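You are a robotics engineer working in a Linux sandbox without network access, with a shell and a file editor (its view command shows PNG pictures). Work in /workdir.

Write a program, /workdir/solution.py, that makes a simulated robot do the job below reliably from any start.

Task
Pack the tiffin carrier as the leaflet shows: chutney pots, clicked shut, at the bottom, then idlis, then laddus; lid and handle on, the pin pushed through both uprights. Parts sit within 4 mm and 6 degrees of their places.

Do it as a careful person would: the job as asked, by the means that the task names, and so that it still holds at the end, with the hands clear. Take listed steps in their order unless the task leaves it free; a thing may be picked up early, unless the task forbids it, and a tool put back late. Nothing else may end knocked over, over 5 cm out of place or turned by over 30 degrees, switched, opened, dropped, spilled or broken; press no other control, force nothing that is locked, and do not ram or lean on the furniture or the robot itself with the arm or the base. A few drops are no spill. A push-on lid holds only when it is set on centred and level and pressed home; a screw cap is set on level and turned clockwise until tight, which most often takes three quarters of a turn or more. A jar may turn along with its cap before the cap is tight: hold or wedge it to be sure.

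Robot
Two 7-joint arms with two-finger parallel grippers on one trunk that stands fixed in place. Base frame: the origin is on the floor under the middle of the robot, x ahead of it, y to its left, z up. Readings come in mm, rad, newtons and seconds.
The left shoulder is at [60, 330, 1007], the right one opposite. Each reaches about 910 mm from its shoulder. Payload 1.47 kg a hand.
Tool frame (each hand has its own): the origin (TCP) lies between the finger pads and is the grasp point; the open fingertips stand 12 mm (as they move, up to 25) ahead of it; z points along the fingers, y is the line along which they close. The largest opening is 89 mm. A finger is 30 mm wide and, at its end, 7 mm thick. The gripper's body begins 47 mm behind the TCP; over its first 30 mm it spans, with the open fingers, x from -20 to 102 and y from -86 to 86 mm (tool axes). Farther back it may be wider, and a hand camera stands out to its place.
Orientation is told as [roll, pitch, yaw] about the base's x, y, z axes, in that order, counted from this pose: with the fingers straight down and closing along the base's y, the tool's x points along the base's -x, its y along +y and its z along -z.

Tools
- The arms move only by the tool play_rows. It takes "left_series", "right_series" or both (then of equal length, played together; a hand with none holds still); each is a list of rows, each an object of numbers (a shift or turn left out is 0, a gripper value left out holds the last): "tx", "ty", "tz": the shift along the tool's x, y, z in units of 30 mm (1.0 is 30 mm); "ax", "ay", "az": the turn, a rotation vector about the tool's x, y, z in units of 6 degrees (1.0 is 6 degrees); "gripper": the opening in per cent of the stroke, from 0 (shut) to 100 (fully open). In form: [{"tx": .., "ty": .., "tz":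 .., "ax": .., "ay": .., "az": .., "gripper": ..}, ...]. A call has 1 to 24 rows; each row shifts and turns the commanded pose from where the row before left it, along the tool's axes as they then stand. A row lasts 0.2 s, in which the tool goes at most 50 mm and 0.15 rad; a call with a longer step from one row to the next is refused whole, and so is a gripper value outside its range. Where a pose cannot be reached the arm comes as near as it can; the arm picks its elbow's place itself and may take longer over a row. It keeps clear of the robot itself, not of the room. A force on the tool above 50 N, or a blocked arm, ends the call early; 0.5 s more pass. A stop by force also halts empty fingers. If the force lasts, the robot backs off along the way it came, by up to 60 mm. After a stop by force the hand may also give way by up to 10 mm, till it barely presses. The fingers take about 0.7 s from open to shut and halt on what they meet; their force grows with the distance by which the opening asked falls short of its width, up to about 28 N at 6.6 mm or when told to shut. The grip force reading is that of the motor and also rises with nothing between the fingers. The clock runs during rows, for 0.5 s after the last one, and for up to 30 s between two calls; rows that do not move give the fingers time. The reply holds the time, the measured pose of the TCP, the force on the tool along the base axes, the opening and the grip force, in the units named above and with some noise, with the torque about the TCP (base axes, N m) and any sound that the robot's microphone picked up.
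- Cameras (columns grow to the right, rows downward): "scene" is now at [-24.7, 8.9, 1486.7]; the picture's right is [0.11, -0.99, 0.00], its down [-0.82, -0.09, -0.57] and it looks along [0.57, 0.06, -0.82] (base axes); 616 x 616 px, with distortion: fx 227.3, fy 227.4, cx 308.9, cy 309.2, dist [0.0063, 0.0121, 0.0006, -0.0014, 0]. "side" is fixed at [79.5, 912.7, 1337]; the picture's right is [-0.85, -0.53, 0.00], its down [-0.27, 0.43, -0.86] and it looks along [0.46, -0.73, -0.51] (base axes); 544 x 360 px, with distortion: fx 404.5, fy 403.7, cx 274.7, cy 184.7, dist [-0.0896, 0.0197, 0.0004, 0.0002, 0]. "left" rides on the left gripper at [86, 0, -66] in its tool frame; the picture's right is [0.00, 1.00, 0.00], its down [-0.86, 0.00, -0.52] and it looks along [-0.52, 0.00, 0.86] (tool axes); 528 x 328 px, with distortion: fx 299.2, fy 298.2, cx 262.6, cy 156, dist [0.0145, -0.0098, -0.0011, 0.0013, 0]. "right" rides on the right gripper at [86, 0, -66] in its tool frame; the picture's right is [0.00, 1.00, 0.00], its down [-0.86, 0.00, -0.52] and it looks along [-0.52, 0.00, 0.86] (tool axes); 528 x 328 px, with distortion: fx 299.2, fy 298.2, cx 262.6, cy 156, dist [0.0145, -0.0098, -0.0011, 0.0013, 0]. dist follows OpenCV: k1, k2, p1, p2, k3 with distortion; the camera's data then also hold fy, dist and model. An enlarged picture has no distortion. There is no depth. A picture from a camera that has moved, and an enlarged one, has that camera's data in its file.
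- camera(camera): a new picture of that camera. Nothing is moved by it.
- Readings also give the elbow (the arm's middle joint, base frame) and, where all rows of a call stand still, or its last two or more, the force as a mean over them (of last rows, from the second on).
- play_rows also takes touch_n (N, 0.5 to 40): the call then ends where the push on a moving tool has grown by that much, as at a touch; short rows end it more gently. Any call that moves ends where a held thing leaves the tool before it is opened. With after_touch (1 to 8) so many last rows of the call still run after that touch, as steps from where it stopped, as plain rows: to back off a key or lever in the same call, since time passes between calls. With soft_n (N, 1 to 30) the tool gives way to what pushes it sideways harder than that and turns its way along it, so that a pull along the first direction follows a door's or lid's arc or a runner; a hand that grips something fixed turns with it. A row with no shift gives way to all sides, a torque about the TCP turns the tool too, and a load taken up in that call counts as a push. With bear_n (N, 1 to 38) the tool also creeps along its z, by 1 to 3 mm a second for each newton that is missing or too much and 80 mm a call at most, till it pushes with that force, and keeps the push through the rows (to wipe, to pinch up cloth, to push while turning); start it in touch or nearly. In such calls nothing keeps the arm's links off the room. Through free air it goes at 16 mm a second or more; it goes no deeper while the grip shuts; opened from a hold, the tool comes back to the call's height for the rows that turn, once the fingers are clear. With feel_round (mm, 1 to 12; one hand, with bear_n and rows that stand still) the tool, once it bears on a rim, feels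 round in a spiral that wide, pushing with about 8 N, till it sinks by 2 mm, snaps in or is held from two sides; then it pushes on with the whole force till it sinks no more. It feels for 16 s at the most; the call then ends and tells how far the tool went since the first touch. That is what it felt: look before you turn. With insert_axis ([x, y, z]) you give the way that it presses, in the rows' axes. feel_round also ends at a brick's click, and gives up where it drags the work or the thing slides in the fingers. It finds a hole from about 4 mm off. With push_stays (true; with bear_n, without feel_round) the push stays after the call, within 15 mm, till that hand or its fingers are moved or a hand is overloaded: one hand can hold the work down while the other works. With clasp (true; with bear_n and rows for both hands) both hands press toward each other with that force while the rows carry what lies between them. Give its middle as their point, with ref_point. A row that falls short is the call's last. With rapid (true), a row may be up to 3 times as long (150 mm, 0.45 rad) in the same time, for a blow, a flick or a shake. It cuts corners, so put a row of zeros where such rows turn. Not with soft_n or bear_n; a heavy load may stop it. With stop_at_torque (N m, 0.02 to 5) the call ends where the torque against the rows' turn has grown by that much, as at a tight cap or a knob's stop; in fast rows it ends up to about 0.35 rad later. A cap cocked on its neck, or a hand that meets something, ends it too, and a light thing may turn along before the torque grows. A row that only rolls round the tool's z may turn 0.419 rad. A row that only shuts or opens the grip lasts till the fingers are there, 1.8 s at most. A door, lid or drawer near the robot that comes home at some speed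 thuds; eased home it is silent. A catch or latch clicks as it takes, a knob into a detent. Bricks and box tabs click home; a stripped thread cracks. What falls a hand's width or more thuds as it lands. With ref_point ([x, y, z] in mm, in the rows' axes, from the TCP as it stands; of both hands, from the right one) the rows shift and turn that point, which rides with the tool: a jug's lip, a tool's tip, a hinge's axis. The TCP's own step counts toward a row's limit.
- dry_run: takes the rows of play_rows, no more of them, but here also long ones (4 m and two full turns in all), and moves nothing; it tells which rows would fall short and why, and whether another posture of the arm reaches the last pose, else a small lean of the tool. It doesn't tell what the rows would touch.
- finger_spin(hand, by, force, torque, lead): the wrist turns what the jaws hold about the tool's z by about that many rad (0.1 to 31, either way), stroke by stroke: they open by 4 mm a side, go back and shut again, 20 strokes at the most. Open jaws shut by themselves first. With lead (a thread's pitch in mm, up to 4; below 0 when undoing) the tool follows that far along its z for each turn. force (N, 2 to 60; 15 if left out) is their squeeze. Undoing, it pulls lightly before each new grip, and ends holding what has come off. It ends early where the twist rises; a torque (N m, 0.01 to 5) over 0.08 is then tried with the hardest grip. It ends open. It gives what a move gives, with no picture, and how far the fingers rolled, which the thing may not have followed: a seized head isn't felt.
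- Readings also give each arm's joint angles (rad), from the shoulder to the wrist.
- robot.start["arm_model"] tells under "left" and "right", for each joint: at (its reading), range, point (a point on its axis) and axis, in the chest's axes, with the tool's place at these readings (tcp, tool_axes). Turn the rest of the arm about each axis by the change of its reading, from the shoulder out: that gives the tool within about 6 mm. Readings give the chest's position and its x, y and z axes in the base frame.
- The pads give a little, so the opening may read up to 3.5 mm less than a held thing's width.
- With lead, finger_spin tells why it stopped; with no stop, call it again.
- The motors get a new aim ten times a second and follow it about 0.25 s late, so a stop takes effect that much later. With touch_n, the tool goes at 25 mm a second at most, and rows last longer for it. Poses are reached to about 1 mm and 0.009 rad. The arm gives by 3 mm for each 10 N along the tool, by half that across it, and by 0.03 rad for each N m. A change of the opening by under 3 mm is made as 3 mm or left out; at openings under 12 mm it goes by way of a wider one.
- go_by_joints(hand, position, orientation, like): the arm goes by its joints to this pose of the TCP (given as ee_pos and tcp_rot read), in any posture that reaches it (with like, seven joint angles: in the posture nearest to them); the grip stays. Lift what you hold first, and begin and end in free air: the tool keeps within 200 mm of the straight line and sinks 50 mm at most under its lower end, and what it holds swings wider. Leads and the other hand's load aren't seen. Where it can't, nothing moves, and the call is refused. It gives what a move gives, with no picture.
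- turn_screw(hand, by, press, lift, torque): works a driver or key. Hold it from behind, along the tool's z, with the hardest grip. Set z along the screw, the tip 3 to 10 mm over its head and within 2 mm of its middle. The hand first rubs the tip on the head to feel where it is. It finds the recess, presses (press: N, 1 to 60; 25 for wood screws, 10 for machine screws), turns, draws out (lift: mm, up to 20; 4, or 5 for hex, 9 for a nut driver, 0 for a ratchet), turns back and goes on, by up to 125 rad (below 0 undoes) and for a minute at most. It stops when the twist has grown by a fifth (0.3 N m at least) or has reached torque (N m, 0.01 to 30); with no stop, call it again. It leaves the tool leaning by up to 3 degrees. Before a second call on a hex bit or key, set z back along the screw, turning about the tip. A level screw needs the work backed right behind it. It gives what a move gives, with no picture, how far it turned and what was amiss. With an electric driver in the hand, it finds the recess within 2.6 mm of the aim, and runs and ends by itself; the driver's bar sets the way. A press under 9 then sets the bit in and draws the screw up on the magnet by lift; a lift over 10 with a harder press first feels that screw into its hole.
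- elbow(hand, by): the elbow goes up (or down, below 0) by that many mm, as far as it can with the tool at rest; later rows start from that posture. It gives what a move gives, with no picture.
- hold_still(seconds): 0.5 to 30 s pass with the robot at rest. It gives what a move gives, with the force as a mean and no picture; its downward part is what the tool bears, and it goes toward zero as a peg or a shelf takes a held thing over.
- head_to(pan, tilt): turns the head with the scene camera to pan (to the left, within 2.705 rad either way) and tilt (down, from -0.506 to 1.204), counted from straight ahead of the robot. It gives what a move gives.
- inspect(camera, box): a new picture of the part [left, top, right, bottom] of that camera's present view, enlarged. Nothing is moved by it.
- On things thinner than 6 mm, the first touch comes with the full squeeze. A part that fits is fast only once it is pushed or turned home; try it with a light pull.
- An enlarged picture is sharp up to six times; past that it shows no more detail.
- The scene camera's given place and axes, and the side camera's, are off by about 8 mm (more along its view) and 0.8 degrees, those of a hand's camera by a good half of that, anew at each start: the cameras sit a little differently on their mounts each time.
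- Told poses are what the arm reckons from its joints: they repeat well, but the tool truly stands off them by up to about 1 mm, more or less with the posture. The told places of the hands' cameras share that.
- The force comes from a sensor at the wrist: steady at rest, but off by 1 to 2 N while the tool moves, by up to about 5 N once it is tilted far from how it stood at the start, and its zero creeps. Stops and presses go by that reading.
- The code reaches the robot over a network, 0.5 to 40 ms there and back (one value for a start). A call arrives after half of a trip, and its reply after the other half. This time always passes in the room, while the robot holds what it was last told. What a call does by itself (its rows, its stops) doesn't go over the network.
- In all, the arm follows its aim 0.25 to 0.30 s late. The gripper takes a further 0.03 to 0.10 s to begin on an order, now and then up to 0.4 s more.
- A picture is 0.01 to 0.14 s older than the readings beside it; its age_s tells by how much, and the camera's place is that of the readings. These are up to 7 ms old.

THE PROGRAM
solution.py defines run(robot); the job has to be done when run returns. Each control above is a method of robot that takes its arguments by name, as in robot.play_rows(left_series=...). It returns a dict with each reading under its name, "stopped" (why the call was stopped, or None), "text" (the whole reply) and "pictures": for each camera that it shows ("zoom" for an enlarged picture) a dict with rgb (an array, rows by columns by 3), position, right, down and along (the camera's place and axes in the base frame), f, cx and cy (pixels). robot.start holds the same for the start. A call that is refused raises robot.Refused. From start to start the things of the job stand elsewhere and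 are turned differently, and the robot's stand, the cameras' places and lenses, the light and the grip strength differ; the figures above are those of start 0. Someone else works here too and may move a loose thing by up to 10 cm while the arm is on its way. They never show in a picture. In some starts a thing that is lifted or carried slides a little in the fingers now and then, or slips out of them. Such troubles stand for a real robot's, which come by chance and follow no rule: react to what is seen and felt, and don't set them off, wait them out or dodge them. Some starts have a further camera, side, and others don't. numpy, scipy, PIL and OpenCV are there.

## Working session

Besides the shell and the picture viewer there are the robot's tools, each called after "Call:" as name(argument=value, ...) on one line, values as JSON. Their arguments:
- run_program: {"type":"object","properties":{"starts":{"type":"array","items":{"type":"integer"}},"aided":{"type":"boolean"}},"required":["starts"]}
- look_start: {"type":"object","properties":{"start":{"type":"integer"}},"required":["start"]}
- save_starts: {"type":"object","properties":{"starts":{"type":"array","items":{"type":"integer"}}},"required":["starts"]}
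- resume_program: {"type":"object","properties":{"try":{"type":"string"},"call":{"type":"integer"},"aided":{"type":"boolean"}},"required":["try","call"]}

Start 0 reads:
t: 0.0
left_ee_pos: [403.0, 226.2, 1065.8]
left_tcp_rot: [0.0, 0.0, -0.002]
left_force: [0.0, 0.1, 0.0]
left_moment: [-0.01, 0.0, 0.0]
left_width: 88.8
left_gripper_force: 0.0
left_joint angles: [0.639, -0.429, -0.276, 2.155, -0.115, 1.401, -2.737]
left_elbow: [7.8, 387.1, 1294.1]
right_ee_pos: [375.4, -576.0, 1172.5]
right_tcp_rot: [0.004, 0.001, -0.002]
right_force: [-0.1, 0.1, 0.1]
right_moment: [-0.01, -0.01, 0.0]
right_width: 88.8
right_gripper_force: 0.1
right_joint angles: [-0.62, -0.201, -0.037, 1.66, -0.005, 1.686, 2.487]
right_elbow: [53.0, -328.1, 1305.0]
chest position: [0.0, 0.0, 1007.0]
chest axes: [[1.0, 0.0, 0.0001], [0.0, 1.0, -0.0001], [-0.0001, 0.0001, 1.0]]
head pan, tilt: [0.113, 0.963]
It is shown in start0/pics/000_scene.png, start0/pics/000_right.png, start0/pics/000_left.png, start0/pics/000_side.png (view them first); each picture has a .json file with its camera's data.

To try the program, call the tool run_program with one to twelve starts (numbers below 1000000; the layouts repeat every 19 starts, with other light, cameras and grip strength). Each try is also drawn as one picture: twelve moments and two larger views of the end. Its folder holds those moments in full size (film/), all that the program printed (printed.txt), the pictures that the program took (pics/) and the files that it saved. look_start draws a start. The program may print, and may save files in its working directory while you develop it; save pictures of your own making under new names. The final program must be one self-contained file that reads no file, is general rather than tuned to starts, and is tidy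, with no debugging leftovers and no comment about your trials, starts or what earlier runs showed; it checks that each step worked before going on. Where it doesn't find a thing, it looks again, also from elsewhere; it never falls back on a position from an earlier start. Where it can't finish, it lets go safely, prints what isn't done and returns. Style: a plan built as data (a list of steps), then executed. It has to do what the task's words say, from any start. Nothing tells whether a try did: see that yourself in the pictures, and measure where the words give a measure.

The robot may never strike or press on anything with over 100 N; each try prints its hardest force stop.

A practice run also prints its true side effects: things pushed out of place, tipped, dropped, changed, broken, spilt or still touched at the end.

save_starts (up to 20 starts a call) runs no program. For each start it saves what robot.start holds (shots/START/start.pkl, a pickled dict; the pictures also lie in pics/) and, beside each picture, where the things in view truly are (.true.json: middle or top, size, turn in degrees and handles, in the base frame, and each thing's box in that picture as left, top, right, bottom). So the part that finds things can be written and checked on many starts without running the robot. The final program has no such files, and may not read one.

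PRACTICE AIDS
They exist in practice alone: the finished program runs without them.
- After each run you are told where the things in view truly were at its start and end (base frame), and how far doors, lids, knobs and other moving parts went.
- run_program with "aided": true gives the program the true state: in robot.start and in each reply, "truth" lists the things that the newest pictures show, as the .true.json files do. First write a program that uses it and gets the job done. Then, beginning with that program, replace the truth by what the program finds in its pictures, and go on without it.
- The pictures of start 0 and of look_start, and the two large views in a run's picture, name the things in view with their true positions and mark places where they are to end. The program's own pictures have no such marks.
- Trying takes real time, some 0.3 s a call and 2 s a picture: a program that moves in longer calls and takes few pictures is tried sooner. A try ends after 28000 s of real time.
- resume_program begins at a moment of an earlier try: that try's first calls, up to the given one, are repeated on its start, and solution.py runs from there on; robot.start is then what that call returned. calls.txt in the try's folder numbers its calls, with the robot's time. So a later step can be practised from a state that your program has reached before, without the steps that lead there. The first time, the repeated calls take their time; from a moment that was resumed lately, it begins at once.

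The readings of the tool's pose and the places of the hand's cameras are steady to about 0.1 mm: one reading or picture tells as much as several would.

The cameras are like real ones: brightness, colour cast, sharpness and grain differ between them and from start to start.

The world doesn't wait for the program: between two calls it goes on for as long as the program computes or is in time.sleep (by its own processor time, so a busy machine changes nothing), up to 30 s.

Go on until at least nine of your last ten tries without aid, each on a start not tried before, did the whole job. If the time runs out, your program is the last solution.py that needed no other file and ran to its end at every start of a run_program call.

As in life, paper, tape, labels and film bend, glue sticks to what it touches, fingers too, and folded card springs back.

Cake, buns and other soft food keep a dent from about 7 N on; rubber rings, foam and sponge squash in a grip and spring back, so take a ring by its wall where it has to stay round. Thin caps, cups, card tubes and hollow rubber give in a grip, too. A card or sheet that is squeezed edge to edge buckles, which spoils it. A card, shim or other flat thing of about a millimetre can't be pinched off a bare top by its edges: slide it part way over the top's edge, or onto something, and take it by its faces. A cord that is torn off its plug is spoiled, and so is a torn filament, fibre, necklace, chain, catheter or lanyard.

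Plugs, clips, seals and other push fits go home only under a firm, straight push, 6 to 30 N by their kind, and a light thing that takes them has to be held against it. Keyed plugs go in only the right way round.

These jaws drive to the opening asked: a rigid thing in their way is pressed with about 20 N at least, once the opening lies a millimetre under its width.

```bash
cd /workdir; ls -laR . | head -50; nproc; free -g; python3 -V; cat start0/pics/*.json | head -150
```

```text
.:
total 16
drwxr-xr-x  4 agent agent 4096 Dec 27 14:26 .
drwxr-xr-x 22 root  root  4096 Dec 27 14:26 ..
drwxr-xr-x  2 agent agent 4096 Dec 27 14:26 pics
drwxr-xr-x  3 agent agent 4096 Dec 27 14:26 start0

./pics:
total 8
drwxr-xr-x 2 agent agent 4096 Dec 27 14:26 .
drwxr-xr-x 4 agent agent 4096 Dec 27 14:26 ..

./start0:
total 12
drwxr-xr-x 3 agent agent 4096 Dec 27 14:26 .
drwxr-xr-x 4 agent agent 4096 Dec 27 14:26 ..
drwxr-xr-x 2 agent agent 4096 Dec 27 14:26 pics

./start0/pics:
total 1308
drwxr-xr-x 2 agent agent   4096 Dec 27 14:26 .
drwxr-xr-x 3 agent agent   4096 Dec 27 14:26 ..
-rw-r--r-- 1 agent agent    271 Jan  1  1970 000_left.json
-rw-r--r-- 1 agent agent 278620 Jan  1  1970 000_left.png
-rw-r--r-- 1 agent agent    272 Jan  1  1970 000_right.json
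-rw-r--r-- 1 agent agent 256426 Jan  1  1970 000_right.png
-rw-r--r-- 1 agent agent    275 Jan  1  1970 000_scene.json
-rw-r--r-- 1 agent agent 511342 Jan  1  1970 000_scene.png
-rw-r--r-- 1 agent agent    273 Jan  1  1970 000_side.json
-rw-r--r-- 1 agent agent 258531 Jan  1  1970 000_side.png
2
               total        used        free      shared  buff/cache   available
Mem:               3           0           3           0           0           3
Swap:              0           0           0
Python 3.13.15
{"position": [315.9, 226.5, 1131.7], "right": [0.0016, 1.0, -0.0008], "down": [0.856, -0.001, 0.5171], "along": [0.5171, -0.0015, -0.856], "f": 299.2, "cx": 262.6, "cy": 156.0, "fy": 298.2, "dist": [0.0145, -0.0098, -0.0011, 0.0013, 0], "model": "radial", "age_s": 0.037}{"position": [289.5, -575.6, 1238.1], "right": [0.0017, 1.0, 0.0032], "down": [0.8571, -0.0031, 0.5152], "along": [0.5152, 0.0019, -0.8571], "f": 299.2, "cx": 262.6, "cy": 156.0, "fy": 298.2, "dist": [0.0145, -0.0098, -0.0011, 0.0013, 0], "model": "radial", "age_s": 0.05}{"position": [-24.7, 8.9, 1486.7], "right": [0.1139, -0.9935, 0.0001], "down": [-0.8162, -0.0936, -0.5702], "along": [0.5665, 0.0649, -0.8215], "f": 227.3, "cx": 308.9, "cy": 309.2, "fy": 227.4, "dist": [0.0063, 0.0121, 0.0006, -0.0014, 0], "model": "radial", "age_s": 0.043}{"position": [79.5, 912.7, 1337.0], "right": [-0.8455, -0.5339, 0.0], "down": [-0.2743, 0.4344, -0.8579], "along": [0.4581, -0.7254, -0.5138], "f": 404.5, "cx": 274.7, "cy": 184.7, "fy": 403.7, "dist": [-0.0896, 0.0197, 0.0004, 0.0002, 0], "model": "radial", "age_s": 0.09}
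```

View /workdir/start0/pics/000_scene.png

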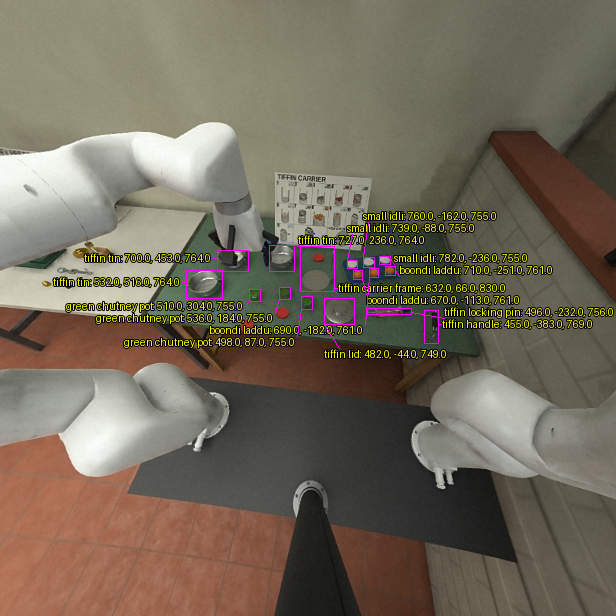

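View /workdir/start0/pics/000_right.png

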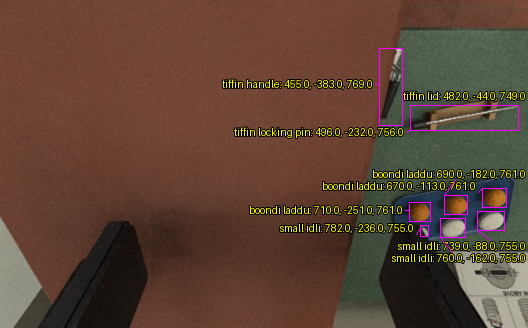

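View /workdir/start0/pics/000_left.png

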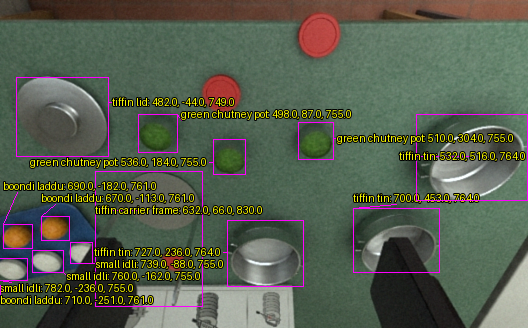

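View /workdir/start0/pics/000_side.png

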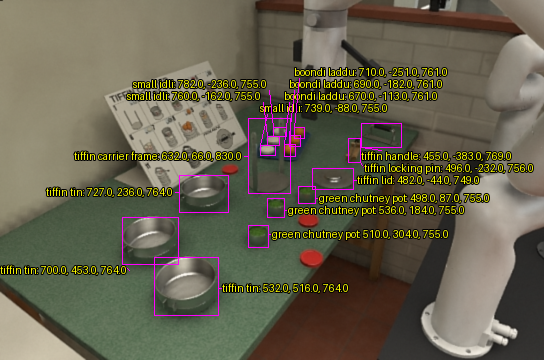

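Call:
save_starts(starts=[0,1,2,3,4,5,6,7,8,9,10,11,12,13,14,15,16,17,18])

```text
shots/0: start.pkl, pics/000_scene.true.json, pics/000_right.true.json, pics/000_left.true.json, pics/000_side.true.json
shots/1: start.pkl, pics/000_scene.true.json, pics/000_right.true.json, pics/000_left.true.json, pics/000_side.true.json
shots/2: start.pkl, pics/000_scene.true.json, pics/000_right.true.json, pics/000_left.true.json, pics/000_side.true.json
shots/3: start.pkl, pics/000_scene.true.json, pics/000_right.true.json, pics/000_left.true.json, pics/000_side.true.json
shots/4: start.pkl, pics/000_scene.true.json, pics/000_right.true.json, pics/000_left.true.json, pics/000_side.true.json
shots/5: start.pkl, pics/000_scene.true.json, pics/000_right.true.json, pics/000_left.true.json, pics/000_side.true.json
shots/6: start.pkl, pics/000_scene.true.json, pics/000_right.true.json, pics/000_left.true.json, pics/000_side.true.json
shots/7: start.pkl, pics/000_scene.true.json, pics/000_right.true.json, pics/000_left.true.json, pics/000_side.true.json
shots/8: start.pkl, pics/000_scene.true.json, pics/000_right.true.json, pics/000_left.true.json, pics/000_side.true.json
shots/9: start.pkl, pics/000_scene.true.json, pics/000_right.true.json, pics/000_left.true.json, pics/000_side.true.json
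shots/10: start.pkl, pics/000_scene.true.json, pics/000_right.true.json, pics/000_left.true.json, pics/000_side.true.json
shots/11: start.pkl, pics/000_scene.true.json, pics/000_right.true.json, pics/000_left.true.json, pics/000_side.true.json
shots/12: start.pkl, pics/000_scene.true.json, pics/000_right.true.json, pics/000_left.true.json, pics/000_side.true.json
shots/13: start.pkl, pics/000_scene.true.json, pics/000_right.true.json, pics/000_left.true.json, pics/000_side.true.json
shots/14: start.pkl, pics/000_scene.true.json, pics/000_right.true.json, pics/000_left.true.json, pics/000_side.true.json
shots/15: start.pkl, pics/000_scene.true.json, pics/000_right.true.json, pics/000_left.true.json, pics/000_side.true.json
shots/16: start.pkl, pics/000_scene.true.json, pics/000_right.true.json, pics/000_left.true.json, pics/000_side.true.json
shots/17: start.pkl, pics/000_scene.true.json, pics/000_right.true.json, pics/000_left.true.json, pics/000_side.true.json
shots/18: start.pkl, pics/000_scene.true.json, pics/000_right.true.json, pics/000_left.true.json, pics/000_side.true.json
```

```bash
cd /workdir; ls shots/0 shots/0/pics; cat shots/0/pics/000_scene.true.json; echo; python3 -c "
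import pickle
s=pickle.load(open('shots/0/start.pkl','rb'))
for k,v in s.items():
    if k=='pictures':
        for c,p in v.items(): print(c,{a:(b if a!='rgb' else b.shape) for a,b in p.items()})
    else: print(k,':',v)
"; pip list 2>/dev/null
```

```text
shots/0:
pics
start.pkl

shots/0/pics:
000_left.json
000_left.png
000_left.true.json
000_right.json
000_right.png
000_right.true.json
000_scene.json
000_scene.png
000_scene.true.json
000_side.json
000_side.png
000_side.true.json
{"time_s": 0.0, "things": [{"name": "tiffin carrier frame", "centre": [632.0, 66.0, 830.0], "size": [127.0, 120.0, 180.0], "yaw": -94.0, "tilt": 0, "foot_top_z": [740.0, 920.0], "box": [300, 246, 334, 291]}, {"name": "tiffin tin", "centre": [727.0, 236.0, 764.0], "size": [134.0, 118.0, 48.0], "yaw": -114.0, "tilt": 0, "foot_top_z": [740.0, 788.0], "box": [269, 245, 294, 271]}, {"name": "tiffin tin", "centre": [700.0, 453.0, 764.0], "size": [134.0, 118.0, 48.0], "yaw": -94.0, "tilt": 0, "foot_top_z": [740.0, 788.0], "box": [217, 250, 248, 271]}, {"name": "tiffin tin", "centre": [532.0, 516.0, 764.0], "size": [134.0, 118.0, 48.0], "yaw": 103.0, "tilt": 0, "foot_top_z": [740.0, 788.0], "box": [186, 270, 222, 298]}, {"name": "green chutney pot", "centre": [510.0, 304.0, 755.0], "size": [44.0, 44.0, 30.0], "yaw": 73.0, "tilt": 0, "foot_top_z": [740.0, 770.0], "box": [249, 289, 260, 301]}, {"name": "small idli", "centre": [739.0, -88.0, 755.0], "size": [48.0, 46.0, 22.0], "yaw": -74.0, "tilt": 0, "foot_top_z": [744.0, 766.0], "box": [347, 260, 357, 268]}, {"name": "boondi laddu", "centre": [670.0, -113.0, 761.0], "size": [38.0, 36.0, 34.0], "yaw": -74.0, "tilt": 0, "foot_top_z": [744.0, 778.0], "box": [353, 270, 362, 279]}, {"name": "green chutney pot", "centre": [536.0, 184.0, 755.0], "size": [44.0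, 44.0, 30.0], "yaw": 71.0, "tilt": 0, "foot_top_z": [740.0, 770.0], "box": [279, 287, 290, 299]}, {"name": "small idli", "centre": [760.0, -162.0, 755.0], "size": [48.0, 46.0, 22.0], "yaw": -74.0, "tilt": 0, "foot_top_z": [744.0, 766.0], "box": [363, 257, 374, 267]}, {"name": "boondi laddu", "centre": [690.0, -182.0, 761.0], "size": [38.0, 36.0, 34.0], "yaw": -74.0, "tilt": 0, "foot_top_z": [744.0, 778.0], "box": [369, 268, 378, 277]}, {"name": "green chutney pot", "centre": [498.0, 87.0, 755.0], "size": [44.0, 44.0, 30.0], "yaw": -150.0, "tilt": 0, "foot_top_z": [740.0, 770.0], "box": [301, 296, 312, 309]}, {"name": "small idli", "centre": [782.0, -236.0, 755.0], "size": [48.0, 46.0, 22.0], "yaw": -74.0, "tilt": 0, "foot_top_z": [744.0, 766.0], "box": [379, 256, 390, 264]}, {"name": "boondi laddu", "centre": [710.0, -251.0, 761.0], "size": [38.0, 36.0, 34.0], "yaw": -74.0, "tilt": 0, "foot_top_z": [744.0, 778.0], "box": [385, 266, 395, 275]}, {"name": "tiffin lid", "centre": [482.0, -44.0, 749.0], "size": [117.0, 117.0, 19.0], "yaw": 0.0, "tilt": 0, "foot_top_z": [740.0, 759.0], "box": [324, 298, 354, 324]}, {"name": "tiffin handle", "centre": [455.0, -383.0, 769.0], "size": [138.0, 30.0, 59.0], "yaw": -8.0, "tilt": 0, "foot_top_z": [740.0, 799.0], "box": [424, 310, 438, 343]}, {"name": "tiffin locking pin", "centre": [496.0, -232.0, 756.0], "size": [16.0, 16.0, 174.0], "yaw": -169.0, "tilt": 90, "foot_top_z": [748.0, 764.0], "box": [367, 308, 411, 314]}]}
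stopped : None
text : t: 0.0
left_ee_pos: [403.0, 226.2, 1065.8]
left_tcp_rot: [0.0, 0.0, -0.002]
left_force: [0.0, 0.1, 0.0]
left_moment: [-0.01, 0.0, 0.0]
left_width: 88.8
left_gripper_force: 0.0
left_joint angles: [0.639, -0.429, -0.276, 2.155, -0.115, 1.401, -2.737]
left_elbow: [7.8, 387.1, 1294.1]
right_ee_pos: [375.4, -576.0, 1172.5]
right_tcp_rot: [0.004, 0.001, -0.002]
right_force: [-0.1, 0.1, 0.1]
right_moment: [-0.01, -0.01, 0.0]
right_width: 88.8
right_gripper_force: 0.1
right_joint angles: [-0.62, -0.201, -0.037, 1.66, -0.005, 1.686, 2.487]
right_elbow: [53.0, -328.1, 1305.0]
chest position: [0.0, 0.0, 1007.0]
chest axes: [[1.0, 0.0, 0.0001], [0.0, 1.0, -0.0001], [-0.0001, 0.0001, 1.0]]
head pan, tilt: [0.113, 0.963]
t : 0.0
left_ee_pos : [403.0, 226.2, 1065.8]
left_tcp_rot : [0.0, 0.0, -0.002]
left_force : [0.0, 0.1, 0.0]
left_moment : [-0.01, 0.0, 0.0]
left_width : 88.8
left_gripper_force : 0.0
left_joint angles : [0.639, -0.429, -0.276, 2.155, -0.115, 1.401, -2.737]
left_elbow : [7.8, 387.1, 1294.1]
right_ee_pos : [375.4, -576.0, 1172.5]
right_tcp_rot : [0.004, 0.001, -0.002]
right_force : [-0.1, 0.1, 0.1]
right_moment : [-0.01, -0.01, 0.0]
right_width : 88.8
right_gripper_force : 0.1
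right_joint angles : [-0.62, -0.201, -0.037, 1.66, -0.005, 1.686, 2.487]
right_elbow : [53.0, -328.1, 1305.0]
chest position : [0.0, 0.0, 1007.0]
chest axes : [[1.0, 0.0, 0.0001], [0.0, 1.0, -0.0001], [-0.0001, 0.0001, 1.0]]
head pan, tilt : [0.113, 0.963]
scene {'position': array([ -24.7,    8.9, 1486.7]), 'right': array([ 1.139e-01, -9.935e-01,  1.000e-04]), 'down': array([-0.8162, -0.0936, -0.5702]), 'along': array([ 0.5665,  0.0649, -0.8215]), 'f': 227.3, 'cx': 308.9, 'cy': 309.2, 'fy': 227.4, 'dist': array([ 0.0063,  0.0121,  0.0006, -0.0014,  0.    ]), 'model': 'radial', 'age_s': 0.043, 'rgb': (616, 616, 3)}
right {'position': array([ 289.5, -575.6, 1238.1]), 'right': array([0.0017, 1.    , 0.0032]), 'down': array([ 0.8571, -0.0031,  0.5152]), 'along': array([ 0.5152,  0.0019, -0.8571]), 'f': 299.2, 'cx': 262.6, 'cy': 156.0, 'fy': 298.2, 'dist': array([ 0.0145, -0.0098, -0.0011,  0.0013,  0.    ]), 'model': 'radial', 'age_s': 0.05, 'rgb': (328, 528, 3)}
left {'position': array([ 315.9,  226.5, 1131.7]), 'right': array([ 1.6e-03,  1.0e+00, -8.0e-04]), 'down': array([ 0.856 , -0.001 ,  0.5171]), 'along': array([ 0.5171, -0.0015, -0.856 ]), 'f': 299.2, 'cx': 262.6, 'cy': 156.0, 'fy': 298.2, 'dist': array([ 0.0145, -0.0098, -0.0011,  0.0013,  0.    ]), 'model': 'radial', 'age_s': 0.037, 'rgb': (328, 528, 3)}
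side {'position': array([  79.5,  912.7, 1337. ]), 'right': array([-0.8455, -0.5339,  0.    ]), 'down': array([-0.2743,  0.4344, -0.8579]), 'along': array([ 0.4581, -0.7254, -0.5138]), 'f': 404.5, 'cx': 274.7, 'cy': 184.7, 'fy': 403.7, 'dist': array([-0.0896,  0.0197,  0.0004,  0.0002,  0.    ]), 'model': 'radial', 'age_s': 0.09, 'rgb': (360, 544, 3)}
arm_model : {'left': {'at': [0.63809, -0.42865, -0.27559, 2.15583, -0.11432, 1.4008, -2.73703], 'range': [[-3.05433, 3.05433], [-2.02458, 2.05949], [-3.05433, 3.05433], [-0.05236, 3.15905], [-3.05433, 3.05433], [-1.65806, 3.10669], [-3.05433, 3.05433]], 'point': [[60.0, 329.9, 0.0], [60.0, 329.9, 0.0], [-37.8, 402.5, 266.5], [7.6, 386.6, 287.5], [333.3, 256.4, 305.5], [333.3, 256.4, 305.5], [403.1, 226.3, 208.6]], 'axis': [[-0.0001, 0.0001, -1.0], [0.5957, 0.8032, 0.0], [0.3339, -0.2476, -0.9095], [0.3744, 0.9204, -0.1131], [-0.9056, 0.3891, 0.1689], [0.3947, 0.9188, -0.0007], [0.0, 0.0007, 1.0]], 'slides': [False, False, False, False, False, False, False], 'tcp': [403.1, 226.2, 58.8], 'tool_axes': [[-1.0, 0.0012, 0.0], [0.0012, 1.0, -0.0007], [0.0, -0.0007, -1.0]]}, 'right': {'at': [-0.62029, -0.20036, -0.03613, 1.65998, -0.00593, 1.68529, 2.48622], 'range': [[-3.05433, 3.05433], [-2.02458, 2.05949], [-3.05433, 3.05433], [-0.05236, 3.15905], [-3.05433, 3.05433], [-1.65806, 3.10669], [-3.05433, 3.05433]], 'point': [[60.0, -330.1, 0.0], [60.0, -330.1, 0.0], [12.6, -296.2, 287.1], [53.4, -327.6, 297.6], [315.9, -530.6, 412.5], [315.9, -530.6, 412.5], [375.9, -576.7, 315.2]], 'axis': [[0.0001, -0.0001, 1.0], [0.5813, 0.8137, 0.0], [-0.1619, 0.1156, 0.98], [0.6097, 0.7926, 0.0072], [0.7873, -0.6066, 0.1107], [0.6103, 0.7922, 0.0013], [-0.002, 0.0031, -1.0]], 'slides': [False, False, False, False, False, False, False], 'tcp': [375.6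, -576.2, 165.4], 'tool_axes': [[-1.0, 0.0011, 0.002], [0.0011, 1.0, 0.0031], [-0.002, 0.0031, -1.0]]}}
```

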